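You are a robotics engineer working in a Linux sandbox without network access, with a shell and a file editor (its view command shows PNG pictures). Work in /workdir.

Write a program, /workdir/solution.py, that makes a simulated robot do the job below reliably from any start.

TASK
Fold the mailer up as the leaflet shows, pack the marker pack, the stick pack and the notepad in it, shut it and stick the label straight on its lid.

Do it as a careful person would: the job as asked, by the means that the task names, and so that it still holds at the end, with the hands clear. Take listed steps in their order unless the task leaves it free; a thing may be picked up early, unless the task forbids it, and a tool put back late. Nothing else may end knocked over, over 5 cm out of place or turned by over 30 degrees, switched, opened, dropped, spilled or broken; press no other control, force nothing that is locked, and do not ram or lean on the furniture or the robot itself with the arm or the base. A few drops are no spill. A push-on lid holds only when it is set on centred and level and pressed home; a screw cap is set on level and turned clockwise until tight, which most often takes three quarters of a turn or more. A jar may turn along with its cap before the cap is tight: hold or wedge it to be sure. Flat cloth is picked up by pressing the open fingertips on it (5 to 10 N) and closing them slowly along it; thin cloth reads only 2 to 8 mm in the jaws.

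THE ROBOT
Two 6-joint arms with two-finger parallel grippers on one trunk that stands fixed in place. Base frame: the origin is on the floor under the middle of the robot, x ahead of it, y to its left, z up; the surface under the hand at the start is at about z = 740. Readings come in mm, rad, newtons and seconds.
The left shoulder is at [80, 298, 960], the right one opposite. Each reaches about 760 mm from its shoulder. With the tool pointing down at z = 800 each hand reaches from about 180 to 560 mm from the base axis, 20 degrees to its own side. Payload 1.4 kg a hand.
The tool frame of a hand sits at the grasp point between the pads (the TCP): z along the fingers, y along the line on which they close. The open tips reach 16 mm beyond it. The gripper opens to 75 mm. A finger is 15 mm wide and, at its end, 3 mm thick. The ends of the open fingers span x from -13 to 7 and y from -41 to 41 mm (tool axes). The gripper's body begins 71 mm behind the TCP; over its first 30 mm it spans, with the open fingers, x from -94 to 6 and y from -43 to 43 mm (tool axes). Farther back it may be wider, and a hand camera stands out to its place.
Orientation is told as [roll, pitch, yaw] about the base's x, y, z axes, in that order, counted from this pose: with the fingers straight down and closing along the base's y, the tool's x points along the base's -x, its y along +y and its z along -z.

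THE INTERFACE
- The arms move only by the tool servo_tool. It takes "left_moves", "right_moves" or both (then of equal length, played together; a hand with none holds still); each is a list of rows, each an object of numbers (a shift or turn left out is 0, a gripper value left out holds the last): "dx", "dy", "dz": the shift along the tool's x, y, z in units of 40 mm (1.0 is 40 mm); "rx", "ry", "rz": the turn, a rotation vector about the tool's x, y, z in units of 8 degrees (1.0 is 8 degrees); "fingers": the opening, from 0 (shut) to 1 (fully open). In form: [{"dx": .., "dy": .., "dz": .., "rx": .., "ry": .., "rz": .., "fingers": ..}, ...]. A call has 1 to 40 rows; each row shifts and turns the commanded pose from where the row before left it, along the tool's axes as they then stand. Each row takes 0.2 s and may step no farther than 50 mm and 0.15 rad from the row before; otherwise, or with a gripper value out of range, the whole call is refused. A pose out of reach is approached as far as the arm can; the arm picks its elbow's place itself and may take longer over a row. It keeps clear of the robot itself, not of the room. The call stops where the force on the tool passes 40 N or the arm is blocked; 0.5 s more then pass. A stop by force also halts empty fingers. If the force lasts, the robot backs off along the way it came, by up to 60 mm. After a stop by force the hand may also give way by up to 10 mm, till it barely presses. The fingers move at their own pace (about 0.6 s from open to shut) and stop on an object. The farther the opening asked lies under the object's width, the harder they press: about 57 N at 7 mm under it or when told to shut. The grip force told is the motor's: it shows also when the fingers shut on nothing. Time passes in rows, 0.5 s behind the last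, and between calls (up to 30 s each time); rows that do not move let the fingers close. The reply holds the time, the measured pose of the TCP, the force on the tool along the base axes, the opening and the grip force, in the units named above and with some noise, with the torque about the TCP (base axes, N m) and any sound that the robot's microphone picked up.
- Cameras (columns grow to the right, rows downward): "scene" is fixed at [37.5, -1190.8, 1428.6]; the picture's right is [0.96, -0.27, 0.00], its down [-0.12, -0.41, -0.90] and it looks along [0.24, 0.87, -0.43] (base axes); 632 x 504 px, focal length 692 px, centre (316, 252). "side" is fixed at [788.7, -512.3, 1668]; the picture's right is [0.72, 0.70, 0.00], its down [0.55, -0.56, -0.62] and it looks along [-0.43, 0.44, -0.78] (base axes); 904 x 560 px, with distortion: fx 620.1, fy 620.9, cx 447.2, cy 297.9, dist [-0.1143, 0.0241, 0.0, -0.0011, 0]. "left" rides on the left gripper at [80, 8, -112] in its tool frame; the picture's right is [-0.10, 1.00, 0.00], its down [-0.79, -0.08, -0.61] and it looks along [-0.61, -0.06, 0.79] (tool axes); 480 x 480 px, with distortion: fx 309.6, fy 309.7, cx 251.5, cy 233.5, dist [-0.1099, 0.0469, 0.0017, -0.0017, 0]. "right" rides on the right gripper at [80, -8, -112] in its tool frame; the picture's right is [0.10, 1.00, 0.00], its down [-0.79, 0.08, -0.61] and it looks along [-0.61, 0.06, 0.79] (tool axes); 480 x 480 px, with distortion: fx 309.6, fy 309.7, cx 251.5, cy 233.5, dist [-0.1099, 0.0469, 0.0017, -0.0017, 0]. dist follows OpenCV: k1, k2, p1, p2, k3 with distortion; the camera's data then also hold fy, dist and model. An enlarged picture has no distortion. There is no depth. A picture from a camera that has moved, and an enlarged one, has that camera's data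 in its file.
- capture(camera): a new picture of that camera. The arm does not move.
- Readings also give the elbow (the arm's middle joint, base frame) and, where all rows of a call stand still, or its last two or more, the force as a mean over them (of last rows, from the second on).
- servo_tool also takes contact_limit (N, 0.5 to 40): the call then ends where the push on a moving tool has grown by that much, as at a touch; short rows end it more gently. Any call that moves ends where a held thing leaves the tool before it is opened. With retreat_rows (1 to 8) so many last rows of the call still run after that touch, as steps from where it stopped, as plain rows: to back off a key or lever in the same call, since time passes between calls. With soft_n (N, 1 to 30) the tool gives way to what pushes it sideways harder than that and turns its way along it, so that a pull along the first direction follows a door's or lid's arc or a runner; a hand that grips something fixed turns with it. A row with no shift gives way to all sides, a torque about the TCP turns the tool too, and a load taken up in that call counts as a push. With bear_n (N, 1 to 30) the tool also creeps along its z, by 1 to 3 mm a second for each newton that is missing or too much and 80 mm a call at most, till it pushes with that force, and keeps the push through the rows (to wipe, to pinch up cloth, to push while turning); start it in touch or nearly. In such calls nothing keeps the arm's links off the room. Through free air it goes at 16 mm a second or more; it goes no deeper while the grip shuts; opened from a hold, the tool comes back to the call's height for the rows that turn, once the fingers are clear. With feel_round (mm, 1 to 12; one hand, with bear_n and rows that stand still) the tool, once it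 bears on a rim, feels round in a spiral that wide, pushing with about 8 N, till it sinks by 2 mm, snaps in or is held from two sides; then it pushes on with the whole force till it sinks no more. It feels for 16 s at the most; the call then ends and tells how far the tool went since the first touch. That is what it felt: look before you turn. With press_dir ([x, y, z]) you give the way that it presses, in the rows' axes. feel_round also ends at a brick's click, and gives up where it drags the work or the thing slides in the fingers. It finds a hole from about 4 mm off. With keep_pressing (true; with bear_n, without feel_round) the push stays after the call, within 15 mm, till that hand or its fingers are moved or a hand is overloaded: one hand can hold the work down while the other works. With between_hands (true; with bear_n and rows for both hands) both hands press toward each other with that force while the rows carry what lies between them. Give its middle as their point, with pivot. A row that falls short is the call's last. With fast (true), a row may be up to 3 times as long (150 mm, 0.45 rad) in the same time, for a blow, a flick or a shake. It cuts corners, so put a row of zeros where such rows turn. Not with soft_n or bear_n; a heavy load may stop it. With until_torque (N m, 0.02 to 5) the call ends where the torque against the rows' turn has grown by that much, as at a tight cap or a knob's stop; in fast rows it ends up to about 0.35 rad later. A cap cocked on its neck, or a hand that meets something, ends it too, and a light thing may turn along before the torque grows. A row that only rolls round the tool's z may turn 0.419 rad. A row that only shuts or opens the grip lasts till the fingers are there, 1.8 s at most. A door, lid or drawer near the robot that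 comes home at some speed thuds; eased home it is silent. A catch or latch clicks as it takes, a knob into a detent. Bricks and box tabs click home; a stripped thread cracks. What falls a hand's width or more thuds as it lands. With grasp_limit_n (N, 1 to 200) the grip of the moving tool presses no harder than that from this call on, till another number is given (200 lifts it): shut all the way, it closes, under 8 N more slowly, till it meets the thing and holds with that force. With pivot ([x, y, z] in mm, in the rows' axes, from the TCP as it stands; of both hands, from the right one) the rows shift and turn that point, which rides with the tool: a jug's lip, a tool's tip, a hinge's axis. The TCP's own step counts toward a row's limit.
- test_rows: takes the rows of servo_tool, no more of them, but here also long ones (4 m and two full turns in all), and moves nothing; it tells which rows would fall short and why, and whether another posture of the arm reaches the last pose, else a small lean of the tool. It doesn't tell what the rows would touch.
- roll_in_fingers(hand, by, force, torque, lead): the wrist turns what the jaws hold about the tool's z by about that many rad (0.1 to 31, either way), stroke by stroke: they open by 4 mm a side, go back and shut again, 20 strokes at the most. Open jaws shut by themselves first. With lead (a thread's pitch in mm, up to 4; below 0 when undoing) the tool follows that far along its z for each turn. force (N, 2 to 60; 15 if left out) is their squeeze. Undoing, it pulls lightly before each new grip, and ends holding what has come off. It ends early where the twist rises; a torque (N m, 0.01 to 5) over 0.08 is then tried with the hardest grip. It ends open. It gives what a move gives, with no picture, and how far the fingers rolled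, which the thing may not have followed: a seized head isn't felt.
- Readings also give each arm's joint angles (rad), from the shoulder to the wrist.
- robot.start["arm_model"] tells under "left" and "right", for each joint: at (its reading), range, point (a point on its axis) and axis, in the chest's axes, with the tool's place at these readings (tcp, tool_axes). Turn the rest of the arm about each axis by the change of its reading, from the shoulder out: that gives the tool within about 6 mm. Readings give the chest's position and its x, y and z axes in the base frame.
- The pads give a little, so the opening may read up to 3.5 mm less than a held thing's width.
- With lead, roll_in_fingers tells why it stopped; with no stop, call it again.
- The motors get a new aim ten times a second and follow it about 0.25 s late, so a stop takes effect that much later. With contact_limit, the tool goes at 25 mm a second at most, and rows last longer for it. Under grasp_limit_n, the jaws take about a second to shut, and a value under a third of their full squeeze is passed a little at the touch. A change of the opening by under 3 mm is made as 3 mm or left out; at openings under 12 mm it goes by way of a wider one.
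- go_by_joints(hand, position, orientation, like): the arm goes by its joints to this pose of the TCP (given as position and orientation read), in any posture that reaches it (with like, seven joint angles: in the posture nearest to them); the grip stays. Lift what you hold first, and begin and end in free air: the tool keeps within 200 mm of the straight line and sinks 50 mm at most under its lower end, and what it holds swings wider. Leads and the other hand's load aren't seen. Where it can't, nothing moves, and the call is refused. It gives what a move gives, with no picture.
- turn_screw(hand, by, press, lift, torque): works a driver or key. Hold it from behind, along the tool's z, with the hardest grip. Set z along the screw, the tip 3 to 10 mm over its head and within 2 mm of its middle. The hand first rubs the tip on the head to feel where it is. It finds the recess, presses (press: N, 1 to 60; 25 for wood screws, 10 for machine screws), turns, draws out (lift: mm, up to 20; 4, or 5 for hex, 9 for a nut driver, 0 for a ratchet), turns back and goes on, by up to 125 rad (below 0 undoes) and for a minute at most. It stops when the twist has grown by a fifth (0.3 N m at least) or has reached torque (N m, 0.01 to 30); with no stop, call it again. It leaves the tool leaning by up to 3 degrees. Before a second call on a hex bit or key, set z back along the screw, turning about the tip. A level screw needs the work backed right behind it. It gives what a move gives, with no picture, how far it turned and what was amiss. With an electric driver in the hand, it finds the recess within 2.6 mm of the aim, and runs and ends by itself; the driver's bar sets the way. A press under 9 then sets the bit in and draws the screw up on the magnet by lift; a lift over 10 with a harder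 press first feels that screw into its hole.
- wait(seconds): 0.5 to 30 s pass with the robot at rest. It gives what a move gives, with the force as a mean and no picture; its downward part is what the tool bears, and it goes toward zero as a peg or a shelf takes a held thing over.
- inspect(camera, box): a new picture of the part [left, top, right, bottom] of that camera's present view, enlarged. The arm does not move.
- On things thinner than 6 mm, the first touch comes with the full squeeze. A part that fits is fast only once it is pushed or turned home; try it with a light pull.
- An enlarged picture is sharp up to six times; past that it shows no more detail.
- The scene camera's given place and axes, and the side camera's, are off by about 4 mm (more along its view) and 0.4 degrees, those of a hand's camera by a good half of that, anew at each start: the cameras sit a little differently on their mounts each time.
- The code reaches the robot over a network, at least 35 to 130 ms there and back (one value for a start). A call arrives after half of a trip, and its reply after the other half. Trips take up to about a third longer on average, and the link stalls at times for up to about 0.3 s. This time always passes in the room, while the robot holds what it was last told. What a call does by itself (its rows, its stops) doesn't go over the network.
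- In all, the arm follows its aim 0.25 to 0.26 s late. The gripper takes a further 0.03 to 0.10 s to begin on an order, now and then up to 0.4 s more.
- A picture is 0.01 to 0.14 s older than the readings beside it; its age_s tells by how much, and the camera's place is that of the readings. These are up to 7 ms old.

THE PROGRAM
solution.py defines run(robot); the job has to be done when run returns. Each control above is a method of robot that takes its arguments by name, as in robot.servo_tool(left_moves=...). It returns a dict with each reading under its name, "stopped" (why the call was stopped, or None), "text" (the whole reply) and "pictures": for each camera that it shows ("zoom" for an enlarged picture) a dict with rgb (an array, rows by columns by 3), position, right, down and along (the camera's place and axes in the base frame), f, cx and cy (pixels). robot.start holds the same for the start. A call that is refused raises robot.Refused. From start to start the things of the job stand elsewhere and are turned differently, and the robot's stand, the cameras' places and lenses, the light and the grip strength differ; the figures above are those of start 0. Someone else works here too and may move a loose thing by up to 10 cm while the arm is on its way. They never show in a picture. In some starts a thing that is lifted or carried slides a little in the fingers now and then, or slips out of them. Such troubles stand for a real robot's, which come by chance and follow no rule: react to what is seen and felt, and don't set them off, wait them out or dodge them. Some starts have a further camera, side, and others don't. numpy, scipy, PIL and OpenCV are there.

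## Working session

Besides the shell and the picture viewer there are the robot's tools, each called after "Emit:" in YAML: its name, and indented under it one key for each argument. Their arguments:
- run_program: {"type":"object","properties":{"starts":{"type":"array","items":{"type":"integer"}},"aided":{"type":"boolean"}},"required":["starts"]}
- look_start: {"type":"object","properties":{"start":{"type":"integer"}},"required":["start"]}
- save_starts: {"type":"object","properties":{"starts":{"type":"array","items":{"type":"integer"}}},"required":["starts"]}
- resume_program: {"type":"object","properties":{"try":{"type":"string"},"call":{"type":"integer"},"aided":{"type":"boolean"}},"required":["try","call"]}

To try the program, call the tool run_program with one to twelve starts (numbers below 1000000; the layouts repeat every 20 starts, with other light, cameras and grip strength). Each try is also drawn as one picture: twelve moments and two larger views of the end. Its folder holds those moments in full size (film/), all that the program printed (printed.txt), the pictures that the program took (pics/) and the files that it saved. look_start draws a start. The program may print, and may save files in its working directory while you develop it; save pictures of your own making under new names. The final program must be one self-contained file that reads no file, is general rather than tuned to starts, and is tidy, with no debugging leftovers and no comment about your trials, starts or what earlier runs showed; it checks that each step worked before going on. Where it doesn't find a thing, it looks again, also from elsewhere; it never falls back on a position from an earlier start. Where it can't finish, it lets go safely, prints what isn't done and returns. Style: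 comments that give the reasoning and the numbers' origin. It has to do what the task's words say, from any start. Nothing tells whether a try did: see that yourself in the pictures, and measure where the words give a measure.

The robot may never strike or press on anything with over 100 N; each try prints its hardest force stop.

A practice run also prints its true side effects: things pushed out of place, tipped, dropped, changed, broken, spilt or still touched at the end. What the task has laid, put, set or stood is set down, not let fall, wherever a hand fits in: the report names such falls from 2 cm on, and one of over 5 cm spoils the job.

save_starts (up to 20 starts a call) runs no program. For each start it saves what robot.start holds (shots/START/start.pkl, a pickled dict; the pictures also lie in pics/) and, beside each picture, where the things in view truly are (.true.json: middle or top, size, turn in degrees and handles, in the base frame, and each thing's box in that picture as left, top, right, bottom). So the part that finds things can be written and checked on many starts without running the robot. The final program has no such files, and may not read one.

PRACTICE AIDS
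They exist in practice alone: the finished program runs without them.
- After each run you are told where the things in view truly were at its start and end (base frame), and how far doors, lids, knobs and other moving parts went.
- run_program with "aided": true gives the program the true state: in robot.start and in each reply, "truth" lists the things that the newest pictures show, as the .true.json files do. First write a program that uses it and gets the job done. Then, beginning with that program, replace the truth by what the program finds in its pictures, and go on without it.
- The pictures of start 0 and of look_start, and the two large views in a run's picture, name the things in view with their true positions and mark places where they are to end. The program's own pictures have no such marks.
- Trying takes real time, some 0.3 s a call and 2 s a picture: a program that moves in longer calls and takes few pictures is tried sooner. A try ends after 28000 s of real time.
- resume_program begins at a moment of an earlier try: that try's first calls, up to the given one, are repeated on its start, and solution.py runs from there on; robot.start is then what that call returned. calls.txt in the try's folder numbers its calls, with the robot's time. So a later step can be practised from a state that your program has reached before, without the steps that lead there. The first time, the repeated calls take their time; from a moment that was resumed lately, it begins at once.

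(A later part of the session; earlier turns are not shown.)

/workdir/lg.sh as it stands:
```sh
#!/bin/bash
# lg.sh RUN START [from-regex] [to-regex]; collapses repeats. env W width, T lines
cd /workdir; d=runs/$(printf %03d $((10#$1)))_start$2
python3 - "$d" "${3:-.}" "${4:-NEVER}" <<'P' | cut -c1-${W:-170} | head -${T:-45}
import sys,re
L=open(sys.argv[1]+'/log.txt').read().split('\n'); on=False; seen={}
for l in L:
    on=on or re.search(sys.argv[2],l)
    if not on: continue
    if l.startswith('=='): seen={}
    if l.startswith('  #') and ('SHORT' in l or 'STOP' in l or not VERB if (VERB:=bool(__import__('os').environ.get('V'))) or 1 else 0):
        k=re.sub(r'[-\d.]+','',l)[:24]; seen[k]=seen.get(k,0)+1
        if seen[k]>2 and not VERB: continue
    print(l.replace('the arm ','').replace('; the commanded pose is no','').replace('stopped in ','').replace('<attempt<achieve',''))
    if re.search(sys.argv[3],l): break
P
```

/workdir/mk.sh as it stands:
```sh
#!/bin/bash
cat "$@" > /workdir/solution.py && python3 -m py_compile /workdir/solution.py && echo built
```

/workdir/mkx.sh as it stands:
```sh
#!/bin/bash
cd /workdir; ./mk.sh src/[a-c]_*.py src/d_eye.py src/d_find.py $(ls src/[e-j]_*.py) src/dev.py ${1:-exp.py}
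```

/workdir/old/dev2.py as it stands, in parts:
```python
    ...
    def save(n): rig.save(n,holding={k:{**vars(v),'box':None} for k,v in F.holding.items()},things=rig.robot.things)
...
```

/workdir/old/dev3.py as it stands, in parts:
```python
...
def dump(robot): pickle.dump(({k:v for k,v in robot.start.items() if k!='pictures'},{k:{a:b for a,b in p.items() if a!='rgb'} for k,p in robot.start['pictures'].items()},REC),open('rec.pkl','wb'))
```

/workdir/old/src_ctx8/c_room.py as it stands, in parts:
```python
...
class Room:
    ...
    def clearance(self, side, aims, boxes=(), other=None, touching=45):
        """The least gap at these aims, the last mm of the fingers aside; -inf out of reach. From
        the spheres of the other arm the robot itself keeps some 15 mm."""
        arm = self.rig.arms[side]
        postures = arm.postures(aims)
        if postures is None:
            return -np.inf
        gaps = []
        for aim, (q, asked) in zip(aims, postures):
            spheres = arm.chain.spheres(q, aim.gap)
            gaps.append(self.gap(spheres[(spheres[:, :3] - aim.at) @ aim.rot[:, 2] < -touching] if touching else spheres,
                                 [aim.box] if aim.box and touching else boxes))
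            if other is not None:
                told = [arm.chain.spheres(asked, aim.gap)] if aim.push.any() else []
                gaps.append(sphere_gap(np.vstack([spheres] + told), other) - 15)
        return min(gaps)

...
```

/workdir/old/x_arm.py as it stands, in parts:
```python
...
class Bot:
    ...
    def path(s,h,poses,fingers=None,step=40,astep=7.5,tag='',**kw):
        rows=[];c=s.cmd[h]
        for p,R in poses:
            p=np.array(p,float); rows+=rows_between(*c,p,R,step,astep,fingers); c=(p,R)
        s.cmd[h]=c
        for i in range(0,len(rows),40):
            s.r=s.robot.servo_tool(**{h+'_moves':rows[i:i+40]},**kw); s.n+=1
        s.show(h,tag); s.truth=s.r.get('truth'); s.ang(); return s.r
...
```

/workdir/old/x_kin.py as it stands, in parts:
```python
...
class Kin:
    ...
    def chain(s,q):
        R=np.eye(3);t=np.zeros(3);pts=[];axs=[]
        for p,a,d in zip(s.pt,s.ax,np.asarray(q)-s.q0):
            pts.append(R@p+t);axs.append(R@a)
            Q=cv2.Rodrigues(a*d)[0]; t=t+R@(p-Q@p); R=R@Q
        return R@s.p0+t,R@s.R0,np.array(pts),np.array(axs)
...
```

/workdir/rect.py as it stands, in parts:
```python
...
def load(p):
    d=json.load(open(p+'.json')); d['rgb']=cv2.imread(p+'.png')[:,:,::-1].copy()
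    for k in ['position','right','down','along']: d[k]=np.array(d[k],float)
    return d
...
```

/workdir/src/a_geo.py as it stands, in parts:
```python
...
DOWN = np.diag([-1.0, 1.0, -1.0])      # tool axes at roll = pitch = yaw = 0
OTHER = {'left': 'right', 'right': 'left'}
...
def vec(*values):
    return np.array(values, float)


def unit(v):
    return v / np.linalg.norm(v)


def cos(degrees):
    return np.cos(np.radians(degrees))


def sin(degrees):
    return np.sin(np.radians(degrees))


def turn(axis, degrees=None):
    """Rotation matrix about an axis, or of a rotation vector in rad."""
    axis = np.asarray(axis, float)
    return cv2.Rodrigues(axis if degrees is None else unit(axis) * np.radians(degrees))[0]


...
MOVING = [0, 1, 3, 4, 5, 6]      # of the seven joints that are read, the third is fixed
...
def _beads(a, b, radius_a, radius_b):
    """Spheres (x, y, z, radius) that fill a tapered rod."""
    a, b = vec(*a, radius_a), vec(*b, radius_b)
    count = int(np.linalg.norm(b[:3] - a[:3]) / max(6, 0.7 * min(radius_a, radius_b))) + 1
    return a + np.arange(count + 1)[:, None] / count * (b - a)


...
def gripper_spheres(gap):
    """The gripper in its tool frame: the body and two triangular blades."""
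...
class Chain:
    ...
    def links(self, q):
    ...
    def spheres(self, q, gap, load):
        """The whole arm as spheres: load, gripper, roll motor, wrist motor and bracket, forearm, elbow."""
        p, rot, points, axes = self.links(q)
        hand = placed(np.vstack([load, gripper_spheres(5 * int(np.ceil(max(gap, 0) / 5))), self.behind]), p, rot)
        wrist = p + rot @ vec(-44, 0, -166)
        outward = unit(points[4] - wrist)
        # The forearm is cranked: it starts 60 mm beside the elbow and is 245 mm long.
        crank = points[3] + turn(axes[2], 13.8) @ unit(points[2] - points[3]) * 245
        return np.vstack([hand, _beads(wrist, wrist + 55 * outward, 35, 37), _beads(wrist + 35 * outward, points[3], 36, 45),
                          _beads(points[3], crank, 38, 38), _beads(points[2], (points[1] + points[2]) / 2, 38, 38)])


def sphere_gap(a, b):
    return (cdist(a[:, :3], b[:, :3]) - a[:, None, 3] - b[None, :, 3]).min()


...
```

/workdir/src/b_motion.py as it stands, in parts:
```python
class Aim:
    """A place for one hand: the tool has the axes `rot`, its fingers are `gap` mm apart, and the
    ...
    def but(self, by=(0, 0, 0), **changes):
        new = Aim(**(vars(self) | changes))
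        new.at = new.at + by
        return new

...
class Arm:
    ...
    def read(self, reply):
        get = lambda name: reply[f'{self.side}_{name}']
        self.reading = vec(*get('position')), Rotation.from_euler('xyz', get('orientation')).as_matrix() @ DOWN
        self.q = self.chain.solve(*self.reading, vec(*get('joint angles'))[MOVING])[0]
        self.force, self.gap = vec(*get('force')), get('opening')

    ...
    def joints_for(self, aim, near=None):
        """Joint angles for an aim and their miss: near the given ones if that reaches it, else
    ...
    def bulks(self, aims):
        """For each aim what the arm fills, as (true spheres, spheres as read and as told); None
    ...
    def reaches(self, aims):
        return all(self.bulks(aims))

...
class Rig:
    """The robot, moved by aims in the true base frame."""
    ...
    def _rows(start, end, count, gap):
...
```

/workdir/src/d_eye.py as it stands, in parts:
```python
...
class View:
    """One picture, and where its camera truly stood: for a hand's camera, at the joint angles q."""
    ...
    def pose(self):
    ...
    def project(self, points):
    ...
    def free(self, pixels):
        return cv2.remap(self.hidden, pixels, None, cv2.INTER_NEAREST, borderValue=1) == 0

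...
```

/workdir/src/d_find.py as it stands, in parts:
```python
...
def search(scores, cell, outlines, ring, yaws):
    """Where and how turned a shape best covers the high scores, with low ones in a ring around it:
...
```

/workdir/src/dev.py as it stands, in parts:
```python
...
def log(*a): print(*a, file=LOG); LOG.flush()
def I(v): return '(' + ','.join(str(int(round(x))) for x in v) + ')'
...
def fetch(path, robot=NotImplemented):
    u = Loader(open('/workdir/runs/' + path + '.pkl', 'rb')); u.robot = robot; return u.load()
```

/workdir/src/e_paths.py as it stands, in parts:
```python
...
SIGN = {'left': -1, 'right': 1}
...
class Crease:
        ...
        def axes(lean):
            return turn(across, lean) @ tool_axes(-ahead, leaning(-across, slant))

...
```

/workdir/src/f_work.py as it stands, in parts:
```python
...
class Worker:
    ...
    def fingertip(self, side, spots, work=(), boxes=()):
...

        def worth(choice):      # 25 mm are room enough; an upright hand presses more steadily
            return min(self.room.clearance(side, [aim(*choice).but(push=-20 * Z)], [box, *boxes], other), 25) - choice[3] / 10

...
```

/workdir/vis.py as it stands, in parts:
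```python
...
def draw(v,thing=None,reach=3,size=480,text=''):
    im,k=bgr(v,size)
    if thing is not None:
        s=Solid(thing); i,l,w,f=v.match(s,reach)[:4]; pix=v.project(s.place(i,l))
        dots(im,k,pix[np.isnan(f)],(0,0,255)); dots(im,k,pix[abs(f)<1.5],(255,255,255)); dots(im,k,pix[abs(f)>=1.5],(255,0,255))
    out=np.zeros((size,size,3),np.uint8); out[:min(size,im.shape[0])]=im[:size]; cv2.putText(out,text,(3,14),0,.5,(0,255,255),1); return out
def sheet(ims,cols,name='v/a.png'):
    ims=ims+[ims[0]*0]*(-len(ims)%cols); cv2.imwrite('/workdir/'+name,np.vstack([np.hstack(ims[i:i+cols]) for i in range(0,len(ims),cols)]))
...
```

```bash
cd /workdir && cat > k6.py <<'E'
exec(open('vis.py').read())
rig,room,eyes,spy=fetch('093_start1/cp_lay')
L,R=rig.arms['left'],rig.arms['right']
def parts(a,q,gap):
    s=a.chain.spheres(q,gap,a.load); n=len(s); g=len(gripper_spheres(5*int(np.ceil(gap/5)))); b=len(a.chain.behind)
    return s,lambda i:'grip' if i<g else f'behind{i-g}/{b}' if i<g+b else f'arm{i-g-b}/{n-g-b}'
import ast
for d in sorted(glob.glob('runs/0[89]*/log.txt')):
    last=None
    for l in open(d):
        if 'other arm' in l and '{' in l and 'left hand' in l or 'other arm' in l and '{' in l and 'right hand' in l:
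            j=ast.literal_eval(l[l.index('{'):]); ql,qr=(np.radians(eval(j[k])) for k in 'lr')
            if last is not None and abs(last-np.r_[ql,qr]).max()<.08: continue
            last=np.r_[ql,qr]
            (a,na),(b,nb)=parts(L,ql,36),parts(R,qr,0); D=cdist(a[:,:3],b[:,:3])-a[:,None,3]-b[None,:,3]; i,k=np.unravel_index(D.argmin(),D.shape)
            print(d[5:16],l[2:7],re.search(r'short by [^)]*',l)[0],j['l'],j['r'],f'{D.min():.0f}',na(i),nb(k),I(a[i]),I(b[k]))
E
python3 k6.py
```

```text
093_start1/ #218  short by 5.0 mm and 0.0 rad (55,36,105,29,105,-42) (25,75,47,80,63,108) 60 grip grip (363,21,786,3) (420,-8,762,5)
093_start1/ #244  short by 4.0 mm and 0.07 rad (61,23,96,58,104,32) (24,75,47,79,63,109) 53 arm3/26 arm19/26 (266,-72,1066,37) (341,-175,1079,38)
093_start1/ #295  short by 4.0 mm and 0.07 rad (58,23,96,56,103,22) (25,83,31,87,63,108) 46 arm3/26 arm19/26 (287,-63,1068,37) (338,-170,1047,38)
093_start19 #185  short by 3.0 mm and 0.0 rad (59,29,99,44,101,-31) (23,69,56,51,51,-4) 47 arm3/26 arm20/26 (288,-80,1022,37) (305,-196,1055,38)
093_start19 #877  short by 12.0 mm and 0.035 rad (22,31,86,66,93,64) (52,31,122,-14,116,-58) 0 behind19/24 arm3/26 (321,69,1009,20) (313,24,976,37)
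093_start3/ #226  short by 7.0 mm and 0.122 rad (62,25,103,41,99,-14) (26,64,65,46,54,-16) 44 arm3/26 arm20/26 (262,-79,1034,37) (291,-187,1076,38)
093_start3/ #247  short by 7.0 mm and 0.122 rad (65,19,97,52,106,48) (25,64,65,45,53,-15) 49 arm3/26 arm20/26 (238,-82,1095,37) (293,-191,1076,38)
093_start3/ #296  short by 6.0 mm and 0.087 rad (64,19,97,53,105,45) (25,69,54,52,52,-16) 55 arm3/26 arm20/26 (244,-78,1094,37) (302,-187,1055,38)
093_start3/ #299  short by 3.0 mm and 0.035 rad (64,20,97,53,105,40) (25,69,54,52,52,-16) 50 arm3/26 arm20/26 (245,-80,1087,37) (302,-187,1055,38)
093_start3/ #348  short by 7.0 mm and 0.122 rad (63,19,97,53,106,51) (25,69,55,51,53,-16) 53 arm3/26 arm19/26 (251,-75,1094,37) (332,-173,1105,38)
093_start6/ #169  short by 4.0 mm and 0.07 rad (60,24,99,54,102,5) (25,65,68,47,52,5) 52 arm3/26 arm20/26 (272,-67,1047,37) (295,-190,1072,38)
093_start6/ #395  short by 4.0 mm and 0.052 rad (49,24,83,55,85,-13) (28,37,103,14,104,30) 18 grip arm8/26 (382,-47,1035,13) (398,-120,1022,45)
```

```bash
cd /workdir && cat > k6.py <<'E'
exec(open('vis.py').read())
ims=[]
for run,n0 in (('093_start3',325),('093_start1',325)):
  rig,room,eyes,spy=fetch(run+'/cp_lay')
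  l=[l for l in fetch(run+'/looks') if l['n']>n0][0]
  for v in l['views']:
    print(v.name,v.n,v.rgb.shape)
    if v.name in('scene','side'): ims.append(draw(v,size=640))
sheet(ims,2)
E
python3 k6.py; ls runs/093_start3/film runs/093_start3/pics | head -30
```

```text
left 331 (480, 480, 3)
scene 332 (504, 632, 3)
side 333 (564, 904, 3)
left 328 (480, 480, 3)
scene 329 (504, 632, 3)
side 330 (564, 904, 3)
runs/093_start3/film:
00_0s.png
01_18s.png
02_47s.png
03_73s.png
04_98s.png
05_132s.png
06_180s.png
07_227s.png
08_283s.png
09_354s.png
10_465s.png
11_546s.png

runs/093_start3/pics:
000_left.json
000_left.png
000_right.json
000_right.png
000_scene.json
000_scene.png
000_side.json
000_side.png
004_scene.json
004_scene.png
005_right.json
005_right.png
006_left.json
006_left.png
007_side.json
```

```bash
cd /workdir && python3 -c "
from PIL import Image
ims=[Image.open(x).convert('RGB') for x in ('runs/093_start3/film/10_465s.png','runs/093_start1/film/10_502s.png')]
w,h=ims[0].size
o=Image.new('RGB',(2*w,h)); [o.paste(i,(k*w,0)) for k,i in enumerate(ims)]; o.save('/workdir/v/a.png')"
```

```text
(no output)
```

View /workdir/v/a.png

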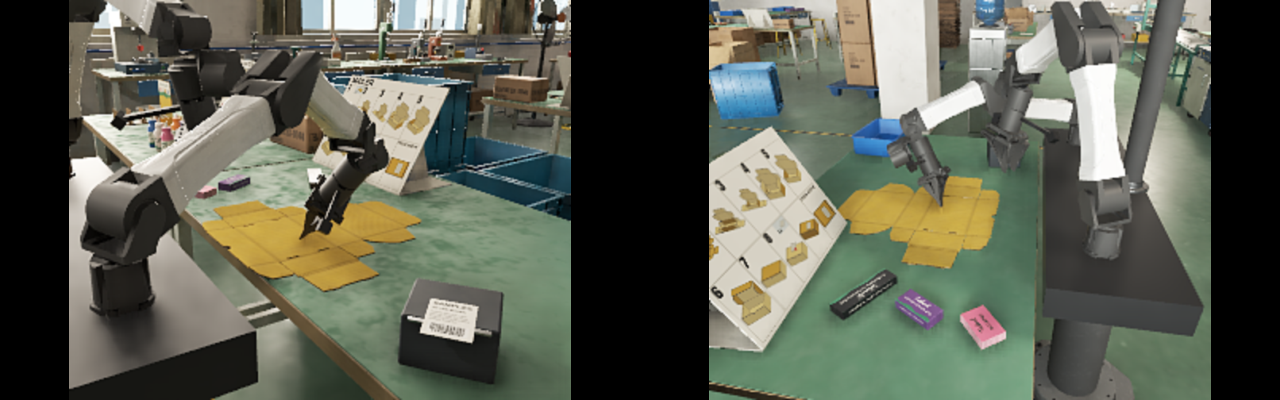

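```bash
cd /workdir && cat > k6.py <<'E'
exec(open('vis.py').read())
ims=[]
for run,names in (('093_start3',('scene','side')),('093_start1',('scene','side'))):
  rig,room,eyes,spy=fetch(run+'/cp_lay')
  for name in names:
    cam=eyes.cameras[name]; v=View(cam,cam.first,None,np.zeros((0,4))); im=cv2.resize(v.rgb[:,:,::-1],None,fx=3,fy=3,interpolation=cv2.INTER_CUBIC); eye,axes=v.pose(); P=[]
    for side,a in rig.arms.items():
        q=vec(*spy.start[side+'_joint angles'])[MOVING]; S=a.true.spheres(q,75,a.load); d=(S[:,:3]-eye)@axes[:,2]; m=np.zeros(im.shape[:2],np.uint8); px=(v.project(S[:,:3])+.5)*3; P.append(px)
        for p,r in zip(px,3*v.lens[0]*S[:,3]/d): cv2.circle(m,tuple(map(int,p)),int(r),1,-1)
        cv2.drawContours(im,cv2.findContours(m,cv2.RETR_LIST,1)[0],-1,(0,0,255) if side=='left' else (0,255,255),1)
        for p in (v.project(a.true.links(q)[2])+.5)*3: cv2.circle(im,tuple(map(int,p)),3,(0,255,0),-1)
    P=np.vstack(P); c=(P.min(0)+P.max(0))/2; h=(P.max(0)-P.min(0)).max()/2+70
    ims.append(cv2.warpAffine(im,np.array([[350/h,0,350-c[0]*350/h],[0,350/h,350-c[1]*350/h]]),(700,700)))
sheet(ims,2)
E
python3 k6.py
```

```text
(no output)
```

View /workdir/v/a.png

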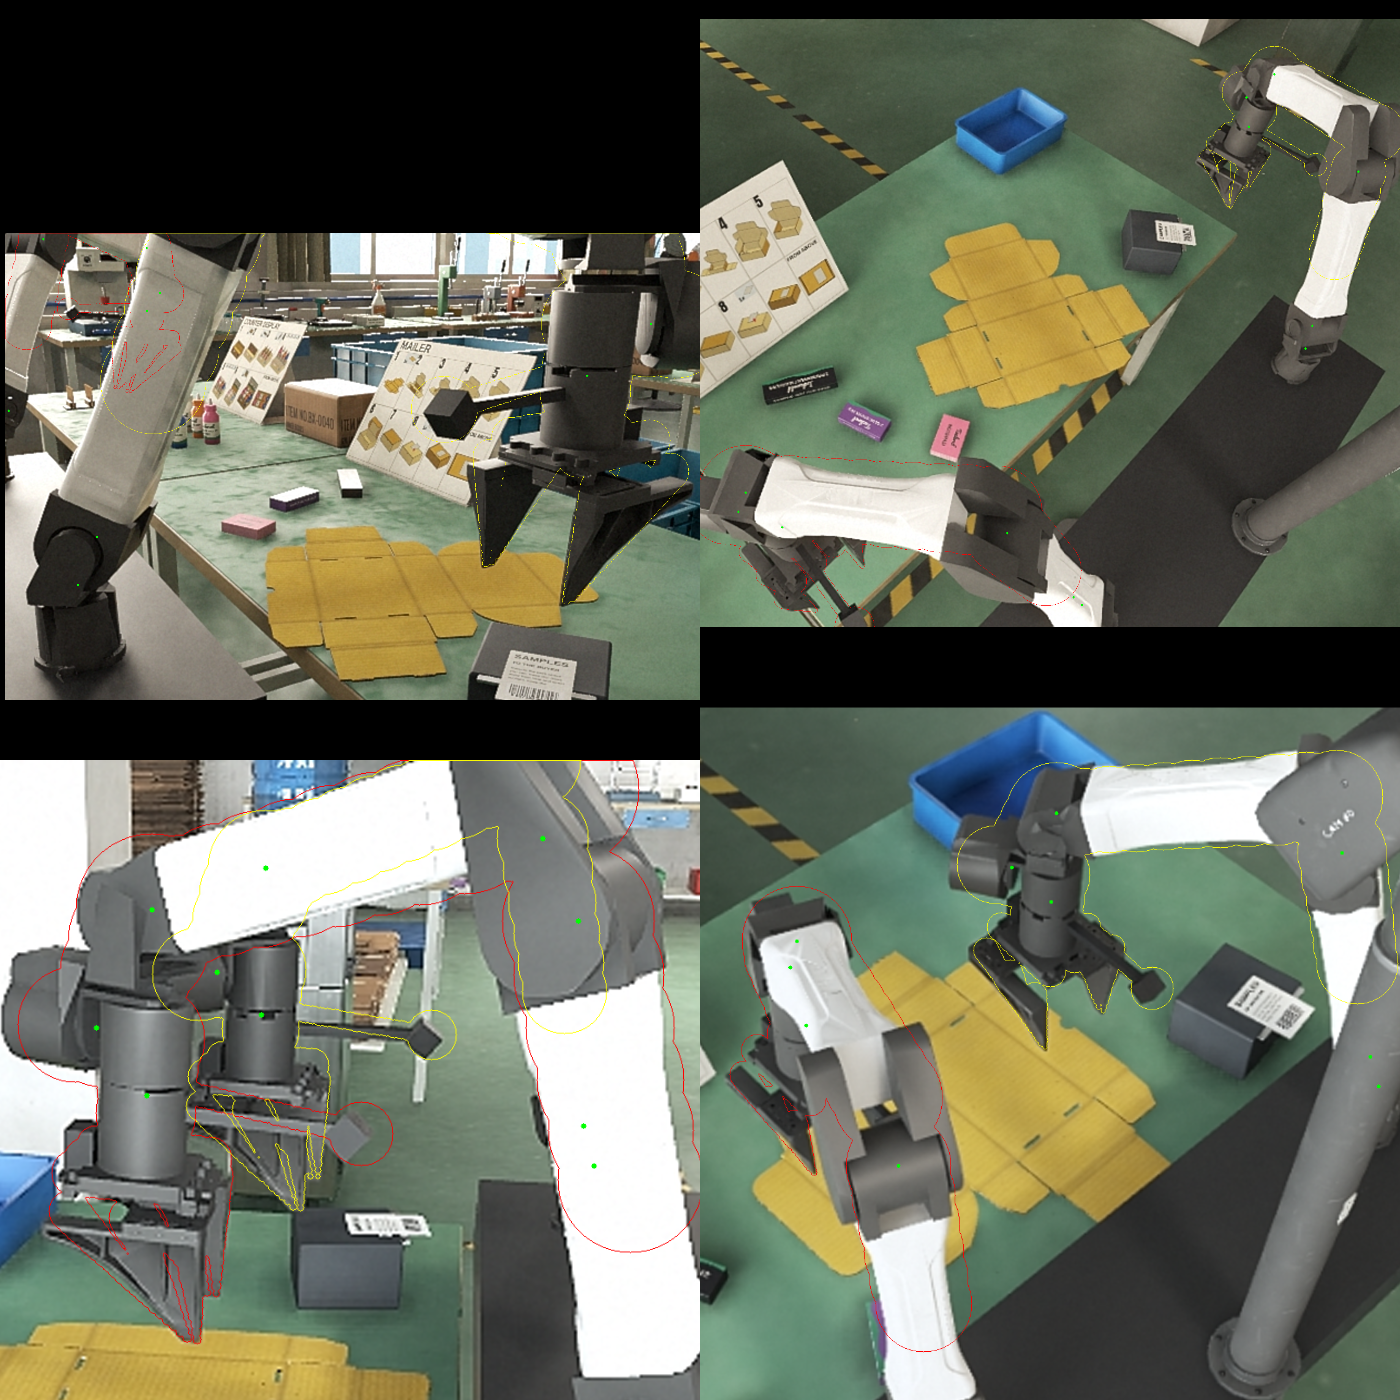

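```bash
cd /workdir && cat > exp.py <<'E'
def run(robot):
    rig = Rig(robot); rng = np.random.default_rng(int(abs(robot.start['left_position'][0]) * 10)); out = []; t0 = time.time()
    def rand(side):
        a = rig.arms[side]
        while True:
            at = rng.uniform((240, -200, 760), (560, 200, 1020)); way = rng.uniform(0, 360)
            aim = Aim(at, turn(vec(sin(way), -cos(way), 0), rng.uniform(0, 55)) @ turn(Z, rng.uniform(-110, 110)) @ DOWN, 75)
            if a.reaches([aim]): return aim
    def gap(aims):
        b = [next(rig.arms[s].bulks([aims[s]])) for s in OTHER]
        return None if None in b else sphere_gap(b[0][0], b[1][0])
    def row(a, b, n=1): return Rig._rows(a, b, n, 75)
    while len(out) < 260 and time.time() - t0 < 500:
        mover = rng.choice(list(OTHER)); still = OTHER[mover]; aims = {s: rand(s) for s in OTHER}; g = gap(aims)
        if not -15 < g < 15: continue
        d = unit(-SIGN[mover] * Y + rng.normal(0, .35, 3)); path = [aims[mover].but(k * 5 * d) for k in range(34, -2, -1)]
        if not rig.arms[mover].reaches(path[::5]) or gap({mover: path[0], still: aims[still]}) < 85: continue
        pose = lambda aim: (aim.tcp, aim.rot); park = pose(Aim((300, -SIGN[mover] * 420, 950), DOWN, 75))
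        m = row(rig.arms[mover].reading, park) + row(park, park) + row(park, pose(path[0])) + row(pose(path[0]), pose(path[-1]), len(path) - 1)
        s = row(park, park) + row(rig.arms[still].reading, pose(aims[still])) + row(park, park, len(path))
        try: r = robot.test_rows(**{mover + '_moves': m, still + '_moves': s})
        except robot.Refused as e: log('refused', e); continue
        txt = r['text'] if isinstance(r, dict) else str(r)
        if len(out) < 3: log(txt[:700])
        out.append((mover, [rig.arms[mover].joints_for(a)[0] for a in path], rig.arms[still].joints_for(aims[still])[0], txt))
    pickle.dump(out, open('probe.pkl', 'wb')); log(len(out), time.time() - t0)
E
./mkx.sh
```

```text
built
```

Emit:
run_program:
  starts: [19]
  aided: true

```text
start 19: the program ran to its end; ended at 108 s after 260 calls; force stops 0; side effects: none; picture: runs/094_start19/film.png
truly, at the start (base frame, mm): mailer middle [441.0, 41.0, 741.0], turned -94.0 degrees; marker pack middle [404.0, 420.0, 750.0], turned 45.0 degrees; mailer inside top [445.0, 41.0, 743.0], turned -94.0 degrees; stick pack middle [544.0, 448.0, 750.0], turned 0.0 degrees; notepad middle [583.0, 337.0, 749.0], turned 23.0 degrees; label middle [503.0, -336.0, 815.0], turned -74.0 degrees; mailer right front ear middle [337.0, -81.0, 741.0], turned to -0.0 degrees (shut 90.0, open 0.0); mailer front wall middle [345.0, 48.0, 741.0], turned to 0.0 degrees (shut 90.0, open 0.0); mailer right outer wall middle [432.0, -95.0, 741.0], turned to 0.0 degrees (shut 90.0, open 0.0); mailer right wall top middle [429.0, -131.0, 741.0], turned to 0.0 degrees (shut 90.0, open 0.0); mailer right inner wall middle [427.0, -166.0, 741.0], turned to 0.0 degrees (shut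 90.0, open 0.0); mailer left front ear middle [355.0, 176.0, 741.0], turned to -0.0 degrees (shut 90.0, open 0.0); mailer right back ear middle [527.0, -94.0, 741.0], turned to 0.0 degrees (shut 90.0, open 0.0); mailer back wall middle [538.0, 34.0, 741.0], turned to -0.0 degrees (shut 90.0, open 0.0); mailer left outer wall middle [451.0, 177.0, 741.0], turned to 0.0 degrees (shut 90.0, open 0.0); mailer left wall top middle [453.0, 212.0, 741.0], turned to 0.0 degrees (shut 90.0, open 0.0)
truly, at the end (base frame, mm): mailer middle [441.0, 41.0, 741.0], turned -94.0 degrees; marker pack middle [404.0, 420.0, 750.0], turned 45.0 degrees; mailer inside top [445.0, 41.0, 743.0], turned -94.0 degrees; stick pack middle [544.0, 448.0, 750.0], turned 0.0 degrees; notepad middle [583.0, 337.0, 749.0], turned 23.0 degrees; label middle [503.0, -336.0, 815.0], turned -74.0 degrees; mailer right front ear middle [337.0, -81.0, 741.0], turned to -0.0 degrees (shut 90.0, open 0.0); mailer front wall middle [345.0, 48.0, 741.0], turned to 0.0 degrees (shut 90.0, open 0.0); mailer right outer wall middle [432.0, -95.0, 741.0], turned to 0.0 degrees (shut 90.0, open 0.0); mailer right wall top middle [429.0, -131.0, 741.0], turned to 0.0 degrees (shut 90.0, open 0.0); mailer right inner wall middle [427.0, -166.0, 741.0], turned to 0.0 degrees (shut 90.0, open 0.0); mailer left front ear middle [355.0, 176.0, 741.0], turned to -0.0 degrees (shut 90.0, open 0.0); mailer right back ear middle [527.0, -94.0, 741.0], turned to 0.0 degrees (shut 90.0, open 0.0); mailer back wall middle [538.0, 34.0, 741.0], turned to -0.0 degrees (shut 90.0, open 0.0); mailer left outer wall middle [451.0, 177.0, 741.0], turned to 0.0 degrees (shut 90.0, open 0.0); mailer left wall top middle [453.0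, 212.0, 741.0], turned to 0.0 degrees (shut 90.0, open 0.0)
truly, parts that move: mailer right front ear turns from 90 (shut) to 0 (open) degrees: -0 at the start, -0 to -0 on the way, -0 at the end; mailer front wall turns from 90 (shut) to 0 (open) degrees: 0 at the start, 0 to 0 on the way, 0 at the end; mailer right outer wall turns from 90 (shut) to 0 (open) degrees: 0 at the start, 0 to 0 on the way, 0 at the end; mailer right wall top turns from 90 (shut) to 0 (open) degrees: 0 at the start, 0 to 0 on the way, 0 at the end; mailer right inner wall turns from 90 (shut) to 0 (open) degrees: 0 at the start, 0 to 0 on the way, 0 at the end; mailer left front ear turns from 90 (shut) to 0 (open) degrees: -0 at the start, -0 to -0 on the way, -0 at the end; mailer right back ear turns from 90 (shut) to 0 (open) degrees: 0 at the start, 0 to 0 on the way, 0 at the end; mailer back wall turns from 90 (shut) to 0 (open) degrees: -0 at the start, -0 to -0 on the way, -0 at the end
```

```bash
cd /workdir && cut -c1-700 runs/094_start19/log.txt | head -20
```

```text
right hand would fall short: row 35, 36, 37, 38 (row 35: the arm would meet the other arm; short by 6.0 mm and 0.0 rad; another posture of the arm reaches the last pose)
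every row is in reach
right hand would fall short: row 32, 33, 34, 35, 36, 37, 38 (row 32: the arm would meet the other arm; short by 3.0 mm and 0.0 rad; another posture of the arm reaches the last pose)
260 171.48994278907776
```

```bash
cd /workdir && cat > k6.py <<'E'
exec(open('vis.py').read())
rig,room,eyes,spy=fetch('093_start19/cp_survey'); D=pickle.load(open('runs/094_start19/probe.pkl','rb'))
def name(a,i,gap=75):
    g=len(gripper_spheres(gap)); b=len(a.chain.behind)
    return 'body' if i<len(_beads((-82,0,-86),(-6,0,-86),15,15))*3 else 'finger' if i<g else ('cam' if i-g<b-3 else 'roll') if i<g+b else f'a{i-g-b}'
B=[]; free=[]
for mover,qs,q0,txt in D:
    m=re.search(r'row (\d+): the arm would meet the other arm; short by ([\d.]+)',txt)
    if not m:
        if 'every row' in txt: free.append((mover,qs[-1],q0))
        else: print(txt[:150])
        continue
    k=int(m[1])-3-float(m[2])/5
    if k<0: print('early',txt[:130]); continue
    i=min(int(k),len(qs)-2); B.append((mover,qs[i]+(k-i)*(qs[i+1]-qs[i]),q0))
pickle.dump((B,free),open('bound.pkl','wb'))
def closest(mover,q,q0):
    a,b=rig.arms[mover],rig.arms[OTHER[mover]]; A,C=a.chain.spheres(q,75,a.load),b.chain.spheres(q0,75,b.load)
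    G=cdist(A[:,:3],C[:,:3])-A[:,None,3]-C[None,:,3]; i,k=np.unravel_index(G.argmin(),G.shape); return G.min(),tuple(sorted((name(a,i),name(b,k))))
T={}
for s in B:
    g,n=closest(*s); T.setdefault(n,[]).append(round(g))
print(len(B),len(free)); print('; '.join(f"{'-'.join(n)} {sorted(v)}" for n,v in sorted(T.items())))
T={}
for s in free:
    g,n=closest(*s); T.setdefault(n,[]).append(round(g))
print('FREE','; '.join(f"{'-'.join(n)} {sorted(v)}" for n,v in sorted(T.items())))
a=rig.arms['left']; q=a.chain.zero; print(a.chain.spheres(q,75,a.load)[-26:].round(), a.chain.links(q)[2])
E
python3 k6.py
```

```text
right hand would fall short: row 3, 4, 5, 6, 7, 8, 9, 10, 11, 12, 13, 14, 15, 16, 17, 18, 19, 20, 21, 22, 23, 24, 25, 26, 27, 28, 29, 30, 31, 32, 33, 
left hand would fall short: row 29, 30, 31, 32, 33, 34, 35, 36, 37, 38 (row 29: the arm would meet the robot's body; short by 5.0 mm and 0.0 rad; no c
left hand would fall short: row 24, 25, 26, 27, 28, 29, 30, 31, 32, 33, 34, 35, 36, 37, 38 (row 24: the arm would meet the robot's body; short by 8.0 
right hand would fall short: row 3, 4, 5, 6, 7, 8, 9, 10, 11, 12, 13, 14, 15, 16, 17, 18, 19, 20, 21, 22, 23, 24, 25, 26, 27, 28, 29, 30, 31, 32, 33, 
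left hand would fall short: row 3, 4, 5, 6, 7, 8, 9 (row 3: the arm would meet the robot's body; short by 34.0 mm and 0.035 rad; no clear posture reac
right hand would fall short: row 3, 4, 5, 6, 7, 8, 9, 10, 11, 12, 13, 14, 15, 16, 17, 18, 19, 20, 21, 22, 23, 24, 25, 26, 27, 28, 29, 30, 31, 32, 33, 
left hand would fall short: row 2, 3, 4 (row 2: joint 4 at its end (1 is at the shoulder); short by 489.0 mm and 0.977 rad; no clear posture reaches t
right hand would fall short: row 3, 4, 5, 6, 7, 8, 9, 10, 11, 12, 13, 14, 15, 16, 17, 18, 19, 20, 21, 22, 23, 24, 25, 26, 27, 28, 29, 30, 31, 32, 33, 
left hand would fall short: row 3, 4, 5, 6, 7, 8, 9, 10, 11, 12, 13, 14, 15, 16, 17, 18, 19, 20, 21, 22 (row 3: the arm would meet the robot's body; s
right hand would fall short: row 3, 4, 5, 6, 7, 8, 9, 10, 11, 12, 13, 14, 15, 16, 17, 18, 19, 20, 21, 22, 23, 24, 25, 26, 27 (row 3: the arm would mee
right hand would fall short: row 3, 4, 5, 6, 7, 8, 9, 10, 11, 12, 13, 14, 15, 16, 17, 18, 19, 20, 21, 22, 23, 24, 25, 26, 27, 28, 29, 30, 31, 32, 33, 
left hand would fall short: row 2, 3, 4, 5, 6, 7, 8, 9, 10, 11, 12, 13, 14, 15, 16, 17, 18, 19, 20, 21, 22, 23, 24, 25, 26, 27, 28, 29, 30, 31, 32, 33
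right hand would fall short: row 12, 13, 14, 15, 16, 17, 18, 19, 20, 21, 22, 23, 24, 25, 26, 27, 28, 29, 30, 31, 32, 33, 34, 35, 36, 37, 38 (row 12: t
left hand would fall short: row 2, 3 (row 2: joint 4 at its end (1 is at the shoulder); short by 484.0 mm and 1.117 rad; another posture of the arm re
left hand would fall short: row 2 (row 2: joint 4 at its end (1 is at the shoulder); short by 325.0 mm and 0.768 rad; another posture of the arm reach
124 121
a0-a3 [9, 16]; a0-finger [5]; a1-cam [-6]; a10-finger [10]; a11-a3 [10, 10, 15]; a11-finger [10, 14]; a12-a8 [13]; a13-a3 [0, 9]; a13-finger [1, 11]; a14-a3 [5, 9]; a15-a3 [4, 28, 33]; a15-a8 [18]; a18-finger [54]; a20-a3 [17, 33]; a3-a3 [6, 6, 9, 10, 11, 14, 18]; a3-a5 [7]; a3-a7 [16]; a3-a8 [4, 10, 12, 12, 12, 13, 14, 14, 17, 17, 18, 20, 22]; a3-body [-8, 1, 2, 4, 4, 6, 6, 7, 9, 11, 12, 13]; a3-cam [-13, -10, 3, 4, 5, 5, 13]; a3-finger [0, 3, 4, 5, 7, 11, 11, 11, 11, 11, 12, 12, 12, 13, 13, 13, 13, 13, 15, 15, 15, 15, 15, 15, 16, 18]; a6-finger [5, 6, 13]; a7-cam [10]; a7-finger [6, 8]; a8-body [2]; a8-cam [2]; a8-finger [2, 6, 16, 16]; body-finger [-4, -1, 10, 13, 19]; cam-finger [-16, -6, -3, 3, 3, 4, 8]; finger-finger [-10, -9, 4, 4, 8, 42]; finger-roll [1, 1, 5]
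FREE a11-finger [5]; a13-a3 [10]; a13-body [0]; a13-finger [6]; a14-a3 [5]; a2-a3 [9]; a3-body [1, 12, 13]; a3-cam [-11, -7, 1, 8]; a3-finger [4, 7, 7, 11]; a5-finger [5]; a6-cam [3]; a7-cam [-2, 9, 13]; a8-cam [-3, 5, 14]; body-cam [-18, -15, -12, -9, -8, -5, -3, 0, 5, 5, 7, 11]; body-finger [-17, -16, -14, -12, -6, -3, -3, 1, 7, 8, 9, 12, 15]; cam-cam [-12, -12, -6, -3, 6, 6, 9]; cam-finger [-16, -13, -11, -10, -9, -8, -8, -6, -3, -2, -1, -1, -1, 0, 1, 2, 2, 3, 4, 4, 4, 5, 7, 7, 9, 10, 11, 12]; finger-finger [-18, -18, -15, -14, -13, -13, -12, -12, -10, -10, -9, -9, -8, -8, -8, -8, -7, -7, -7, -6, -2, -1, 0, 1, 2, 2, 2, 3, 4, 5, 7, 8, 8, 8, 10, 11]
[[ 252.  513. 1186.   35.]
 [ 264.  527. 1186.   36.]
 [ 277.  541. 1186.   36.]
 [ 289.  554. 1187.   37.]
 [ 275.  539. 1186.   36.]
 [ 270.  533. 1205.   38.]
 [ 264.  526. 1223.   40.]
 [ 258.  520. 1242.   43.]
 [ 252.  513. 1260.   45.]
 [ 252.  513. 1260.   38.]
 [ 235.  495. 1263.   38.]
 [ 219.  477. 1265.   38.]
 [ 203.  459. 1267.   38.]
 [ 187.  441. 1270.   38.]
 [ 170.  422. 1272.   38.]
 [ 154.  404. 1274.   38.]
 [ 138.  386. 1276.   38.]
 [ 121.  368. 1279.   38.]
 [ 105.  350. 1281.   38.]
 [  89.  332. 1283.   38.]
 [  85.  328. 1223.   38.]
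 [  84.  326. 1197.   38.]
 [  83.  325. 1171.   38.]
 [  81.  324. 1144.   38.]
 [  80.  322. 1118.   38.]
 [  79.  321. 1092.   38.]] [[  59.9  299.9  919.1]
 [  73.3  314.7  960. ]
 [  84.9  327.6 1223.4]
 [ 251.8  513.1 1260.3]
 [ 278.4  542.7 1186.4]
 [ 252.   513.6 1151. ]]
```

```bash
cd /workdir && python3 - <<'E'
p='src/a_geo.py'; s=open(p).read()
s=s.replace('''        return np.vstack([hand, _beads(wrist, wrist + 55 * outward, 35, 37), _beads(wrist + 35 * outward, points[3], 36, 45),
                          _beads(points[3], crank, 38, 38), _beads(points[2], (points[1] + points[2]) / 2, 38, 38)])''','''        return np.vstack([hand, _beads(wrist, wrist + 55 * outward, 35, 42), _beads(wrist + 35 * outward, points[3], 36, 45),
                          _beads(points[3], (points[3] + crank) / 2, 38, 42), _beads((points[3] + crank) / 2, crank, 42, 70),
                          _beads(points[2], (points[1] + points[2]) / 2, 68, 38)])''')
open(p,'w').write(s)
E
cat > k6.py <<'E'
exec(open('vis.py').read())
import ast
rig,room,eyes,spy=fetch('093_start19/cp_survey'); B,free=pickle.load(open('bound.pkl','rb'))
def name(a,i,gap=75):
    g=len(gripper_spheres(gap)); b=len(a.chain.behind)
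    return 'grip' if i<g else ('cam' if i-g<b-3 else 'roll') if i<g+b else f'a{i-g-b}'
def closest(mover,q,q0):
    a,b=rig.arms[mover],rig.arms[OTHER[mover]]; A,C=a.chain.spheres(q,75,a.load),b.chain.spheres(q0,75,b.load)
    G=cdist(A[:,:3],C[:,:3])-A[:,None,3]-C[None,:,3]; i,k=np.unravel_index(G.argmin(),G.shape); return round(G.min()),'-'.join(sorted((name(a,i),name(b,k))))
r=sorted(closest(*s) for s in B); print(np.percentile([x[0] for x in r],[0,10,50,90]),r[-14:],r[:6]); print(sorted(closest(*s) for s in free)[:8])
for d in sorted(glob.glob('runs/093*/log.txt')):
    last=None
    for l in open(d):
        if 'other arm' in l and '{' in l:
            j=ast.literal_eval(l[l.index('{'):]); ql,qr=(np.radians(eval(j[k])) for k in 'lr')
            if last is not None and abs(last-np.r_[ql,qr]).max()<.08: continue
            last=np.r_[ql,qr]; print(closest('left',ql,qr),end=' ')
E
python3 k6.py
```

```text
[-18.   -4.7   5.   12. ] [(12, 'a17-a3'), (12, 'a3-a8'), (12, 'a3-a8'), (13, 'a11-grip'), (13, 'a3-a8'), (13, 'a3-grip'), (15, 'a3-a8'), (16, 'a17-a3'), (16, 'a3-grip'), (16, 'a8-grip'), (16, 'a8-grip'), (17, 'a3-a8'), (23, 'a21-a3'), (27, 'a20-grip')] [(-18, 'a21-a3'), (-18, 'a3-cam'), (-16, 'a17-a3'), (-16, 'cam-grip'), (-15, 'a3-cam'), (-13, 'a21-a8')]
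[(-18, 'cam-grip'), (-18, 'grip-grip'), (-18, 'grip-grip'), (-17, 'grip-grip'), (-16, 'a3-cam'), (-16, 'cam-grip'), (-16, 'grip-grip'), (-15, 'cam-grip')]
(17, 'grip-grip') (16, 'a20-a3') (9, 'a20-a3') (12, 'a21-a3') (-5, 'a3-cam') (9, 'a21-a3') (14, 'a21-a3') (17, 'a20-a3') (15, 'a21-a3') (16, 'a20-a3') (17, 'a21-a3') (23, 'a11-grip') 
```

```bash
cd /workdir; T=70 ./lg.sh 93 19 'lay done'
```

```text
== lay done, call 135, 160s real, cpu 18, clock 196
 #152 look4 [426,12,-85] e(-2,1)-0.6 sh0.94 
 #169 look4 [430,13,-89] e(-2,0)-0.4 sh0.94 
  #179 touch left 0.0
  #185 SHORT left hand : row 3 (row 3: would meet the other arm; short by 3.0 mm and 0.0 rad) travel<take_from<views_of_box<track {'l': '(59,29,99,44,101,-31)', 'r': '(23
  #186 travel l(-10,-130,89) e(-38,28,-86) F(0,0,-2) o36    > at=(430,13,-89,0) front=9 L=(503,-336,815,-74,0,814,816)
 #192 look3 [430,13,-89] e(-2,1)-0.5 sh0.94 front=9+0
 #208 look4 [430,13,-89] e(-2,1)-0.5 sh0.94 front=90+0 frontE-=-24+0 frontE+=-24-0
== front done, call 208, 303s real, cpu 28, clock 314
 #230 look4 [427,14,-88] e(-1,2)-0.6 sh0.91 frontE-=91-1 front=90+1
== fe- done, call 230, 385s real, cpu 34, clock 369
 #252 look4 [427,13,-89] e(-1,1)+0.2 sh0.93 frontE+=90+1 front=91+1
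== fe+ done, call 252, 467s real, cpu 39, clock 427
  #263 touch left -0.2
 #273 look3 [427,13,-89] e(-1,1)+0.2 sh0.88 backE-=11-0
 #286 look4 [427,12,-89] e(-2,1)+0.2 sh0.92 backE-=95+2
== be- done, call 286, 545s real, cpu 45, clock 496
  #297 touch right 0.1
 #307 look3 [427,12,-89] e(-2,1)+0.2 sh0.89 backE+=12-0
 #321 look4 [427,12,-89] e(-3,1)+0.2 sh0.93 backE+=94+1
== be+ done, call 321, 620s real, cpu 51, clock 560
  #330 touch left -0.2
 #340 look3 [427,13,-89] e(-3,0)+0.1 sh0.89 outer-=0+0 top-=3+4 inner-=18-5
  #345 touch left 1.4
 #357 look4 [427,13,-89] e(-2,1)+0.2 sh0.91 outer-=20-0 top-=7+1 inner-=36-1
== sf- done, call 357, 703s real, cpu 56, clock 623
 #375 look4 [366,44,-92] e(-1,1)+0.0 sh0.90 
  #385 touch right -0.6
 #395 look3 [366,44,-92] e(-1,0)+0.0 sh0.87 outer+=0-0 top+=6+3 inner+=16-2
  #400 touch right 0.9
 #412 look4 [365,44,-92] e(-2,2)+0.0 sh0.87 outer+=22-0 top+=11-1 inner+=31+1
== sf+ done, call 412, 820s real, cpu 63, clock 720
 #422 look3 [364,42,-92] e(-2,2)-0.2 sh0.87 back=27-0 backE-=94+1 backE+=90-0
 #434 look3 [363,41,-91] e(-2,2)-0.3 sh0.87 back=50-0 backE-=89-2 backE+=90+2
 #449 look3 [369,44,-92] e(-2,1)+0.3 sh0.86 back=87-0 backE-=90+4 backE+=90-0
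  #470 STOP: row 1 (left hand): the force on the tool passed its limit at 41 N (the readings are from 
  #471 bear l(-96,39,22) e(4,5,5) F(-1,-7,17) o17    > at=(369,43,-91,0) front=90 back=87 lid=-1 frontE+=90 backE+=89 outer+=22 top+=11 inner+=31 frontE-=90 backE-=90 out
 #482 look4 [371,42,-91] e(-3,1)+0.3 sh0.90 back=88-1 front=90+1 backE-=90+4
  #484 STOP: row 2 (left hand): the force on the tool passed its limit at 47 N (the readings are from 
  #484 press l(-23,-10,4) e(-3,-10,4) F(-1,-1,4) o0    > at=(371,41,-90,0) back=88
 #520 look4 [373,42,-91] e(-2,1)+0.4 sh0.86 lid=-1-1
== walls done, call 520, 1108s real, cpu 79, clock 889
 #523 marker pack seen (405,427,44) err (1,7,-1) z10 t0
 #542 look4 [373,42,-91] e(-3,1)+0.4 sh0.80 
 #545 marker pack in tray true (-4,33,13) turn 0 tilt 0 seen (-15,28) 0
== marker done, call 545, 1151s real, cpu 81, clock 936
 #548 stick pack seen (549,456,4) err (5,8,4) z10 t0
 #566 look4 [367,43,-89] e(-3,1)-0.4 sh0.80 
 #569 stick pack in tray true (-1,-16,13) turn -2 tilt 0 seen (0,-12) 0
== stick done, call 569, 1194s real, cpu 84, clock 978
 #572 notepad seen (588,341,23) err (5,4,0) z9 t0
 #591 look4 [367,43,-89] e(-3,2)-0.4 sh0.80 
 #594 notepad in tray true (-3,2,33) turn -1 tilt 0 seen None
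 #629 notepad seen (374,68,94) err (5,22,4) z33 t0
 #632 notepad seen (371,18,0) err (-1,-28,-88) z33 t0
 #635 notepad seen (412,36,4) err (40,-10,-84) z33 t0
 #638 notepad seen (407,32,24) err (27,-11,-68) z33 t0
 #642 notepad seen (410,32,66) err (-10,2,-4) z33 t0
 #645 notepad seen (421,32,68) err (1,2,-2) z33 t0
  #646 travel l(25,61,44) e(10,9,3) F(-4,-4,5) o72   the left forearm leant on something, up to 7 N > at=(418,26,-110,3) front=89 back=89 lid=-2 backE+=90 outer+=90 top+=
  #647 STOP: row 3 (left hand): the force on the tool changed by as much as was asked; the commanded p
  #647 carry l(31,63,42) e(16,11,36) F(2,1,3) o74   the left forearm leant on something, up to 19 N > at=(419,26,-110,3) back=86 lid=2
  #648 carry l(31,63,42) e(0,0,0) F(1,0,2) o74   the left forearm leant on something, up to 8 N > 
 #657 look4 [421,22,-109] e(-4,1)+0.2 sh0.94 
 #660 notepad in tray true (-4,4,33) turn 2 tilt 0 seen (-2,0) 0
== notepad done, call 660, 1317s real, cpu 91, clock 1123
 #675 look4 [401,15,-90] e(-2,2)-0.1 sh0.88 
 #687 look3 [403,15,-90] e(-2,1)-0.2 sh0.90 lid=-2-0
 #701 look3 [403,16,-90] e(-2,2)-0.3 sh0.89 wing-=59+0 lid=-1+0
 #720 look4 [403,15,-91] e(-3,2)+0.3 sh0.75 wing-=93+0 lid=-0-0
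```

```bash
cd /workdir && T=100 ./lg.sh 93 19 'w\+ done'; for s in 6 12 16; do echo "## $s"; grep -E "look.* front=|UNFIN|Error" runs/093_start$s/log.txt | head -4 | cut -c1-120; done
```

```text
== w+ done, call 766, 1680s real, cpu 102, clock 1299
 #781 look4 [439,15,-77] e(-3,2)+0.3 sh0.91 
 #793 look3 [442,17,-76] e(-2,3)-0.0 sh0.87 lid=-0+0
 #809 look3 [443,17,-76] e(-2,2)+0.1 sh0.83 flap=64-0 lid=2+1
 #837 look4 [445,12,-78] e(-3,1)+0.2 sh0.77 lid=91-3
== shut done, call 837, 1911s real, cpu 107, clock 1412
 #866 look3 [445,12,-78] e(-1,2)+0.2 sh0.76 base=0+90 wing+=96-6
  #877 SHORT left hand : row 10 (row 10: would meet the other arm; short by 12.0 mm and 0.035 rad) travel<stick<<lambda><drive {'l': '(22,31,86,66,93,64)', 'r': '(52,31,1
  #878 travel l(-131,-31,131) e(-151,-41,35) F(-3,-4,-1) o0 HANDS-17   > at=(445,12,-78,0) back=91 lid=91 flap=88 top+=87 wing+=96 top-=88 wing-=93 L=(454,-12,816,-78,4,8
  #880 SHORT left hand : row 1 (row 1: would meet the other arm; short by 21.0 mm and 0.087 rad) travel<stick<<lambda><drive {'l': '(22,31,86,66,93,65)', 'r': '(52,31,122
  #881 travel l(-131,-31,132) e(-151,-41,36) F(0,0,0) o0 HANDS-17   > L=(454,-12,816,-78,4,806,825)
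  #883 press l(-131,-31,132) e(-151,-41,69) F(0,-1,0) o0 HANDS-17   > 
  #885 press l(-131,-31,132) e(-151,-41,66) F(0,-1,-1) o0 HANDS-17   > 
  #888 SHORT right hand : row 1 (row 1: would meet the other arm; short by 8.0 mm and 0.035 rad) stick<<lambda><drive {'l': '(22,31,86,66,93,65)', 'r': '(52,31,122,-15,11
  #889 stick r(22,-29,69) e(1,-5,-5) F(0,-1,1) o14 HANDS-17   > L=(452,-12,814,-78,0,807,820)
  #890 SHORT right hand : row 1 (row 1: would meet the other arm; short by 5.0 mm and 0.017 rad) stick<<lambda><drive {'l': '(22,31,86,66,93,65)', 'r': '(52,31,122,-15,11
  #891 stick r(22,-29,69) e(1,40,-9) F(0,0,0) o14 HANDS-17   > 
  #893 let_go l(-131,-31,131) e(-151,-41,43) F(1,-1,0) o0 HANDS-17   > flap=89
  #895 travel r(22,-24,74) e(-281,201,-116) F(0,1,0) o14 HANDS-17   > 
  #897 travel r(22,-24,74) e(-281,201,-116) F(1,0,1) o14 HANDS-17   > 
 #908 look4 [434,5,-79] e(-3,4)+0.2 sh0.83 base=0+90 wing+=96-6
== label done, call 927, 2060s real, cpu 111, clock 1537
LABEL (26,1,66) turn 0.0 tilt 2 [804.0, 808.0] [434,5,-79] lid=91 flap=88 wing+=96 wing-=93
== end done, call 931, 2063s real, cpu 111, clock 1541

## 6
 #175 look3 [390,16,-97] e(-1,1)+0.6 sh0.86 front=8-0
 #192 look4 [390,16,-97] e(-1,1)+0.4 sh0.90 front=91+0 frontE-=-28+0 frontE+=-28-0
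 #214 look4 [389,17,-96] e(-1,0)+0.0 sh0.91 frontE-=90+0 front=91+1
 #237 look4 [389,15,-96] e(0,1)+0.4 sh0.90 frontE+=91+2 front=90+1
## 12
 #298 look3 [403,91,-89] e(0,0)-0.4 sh0.94 front=1-0
 #307 look4 [403,91,-89] e(0,0)-0.4 sh0.94 front=1-0 frontE-=0+0 frontE+=0-0
 #326 look3 [403,93,-90] e(0,0)+0.4 sh0.93 front=14-0
 #342 look4 [403,93,-90] e(-1,0)+0.3 sh0.93 front=89+1 frontE-=-22+1 frontE+=-22+0
## 16
 #215 look3 [399,74,-91] e(-1,1)+0.3 sh0.90 front=9+0
 #231 look4 [399,74,-91] e(-1,2)+0.3 sh0.91 front=89+2 frontE-=-22-0 frontE+=-22-0
 #253 look4 [395,74,-90] e(-1,2)+0.4 sh0.93 frontE-=90+1 front=90+2
 #275 look4 [393,73,-90] e(0,2)-0.4 sh0.92 frontE+=91+1 front=90+1
```

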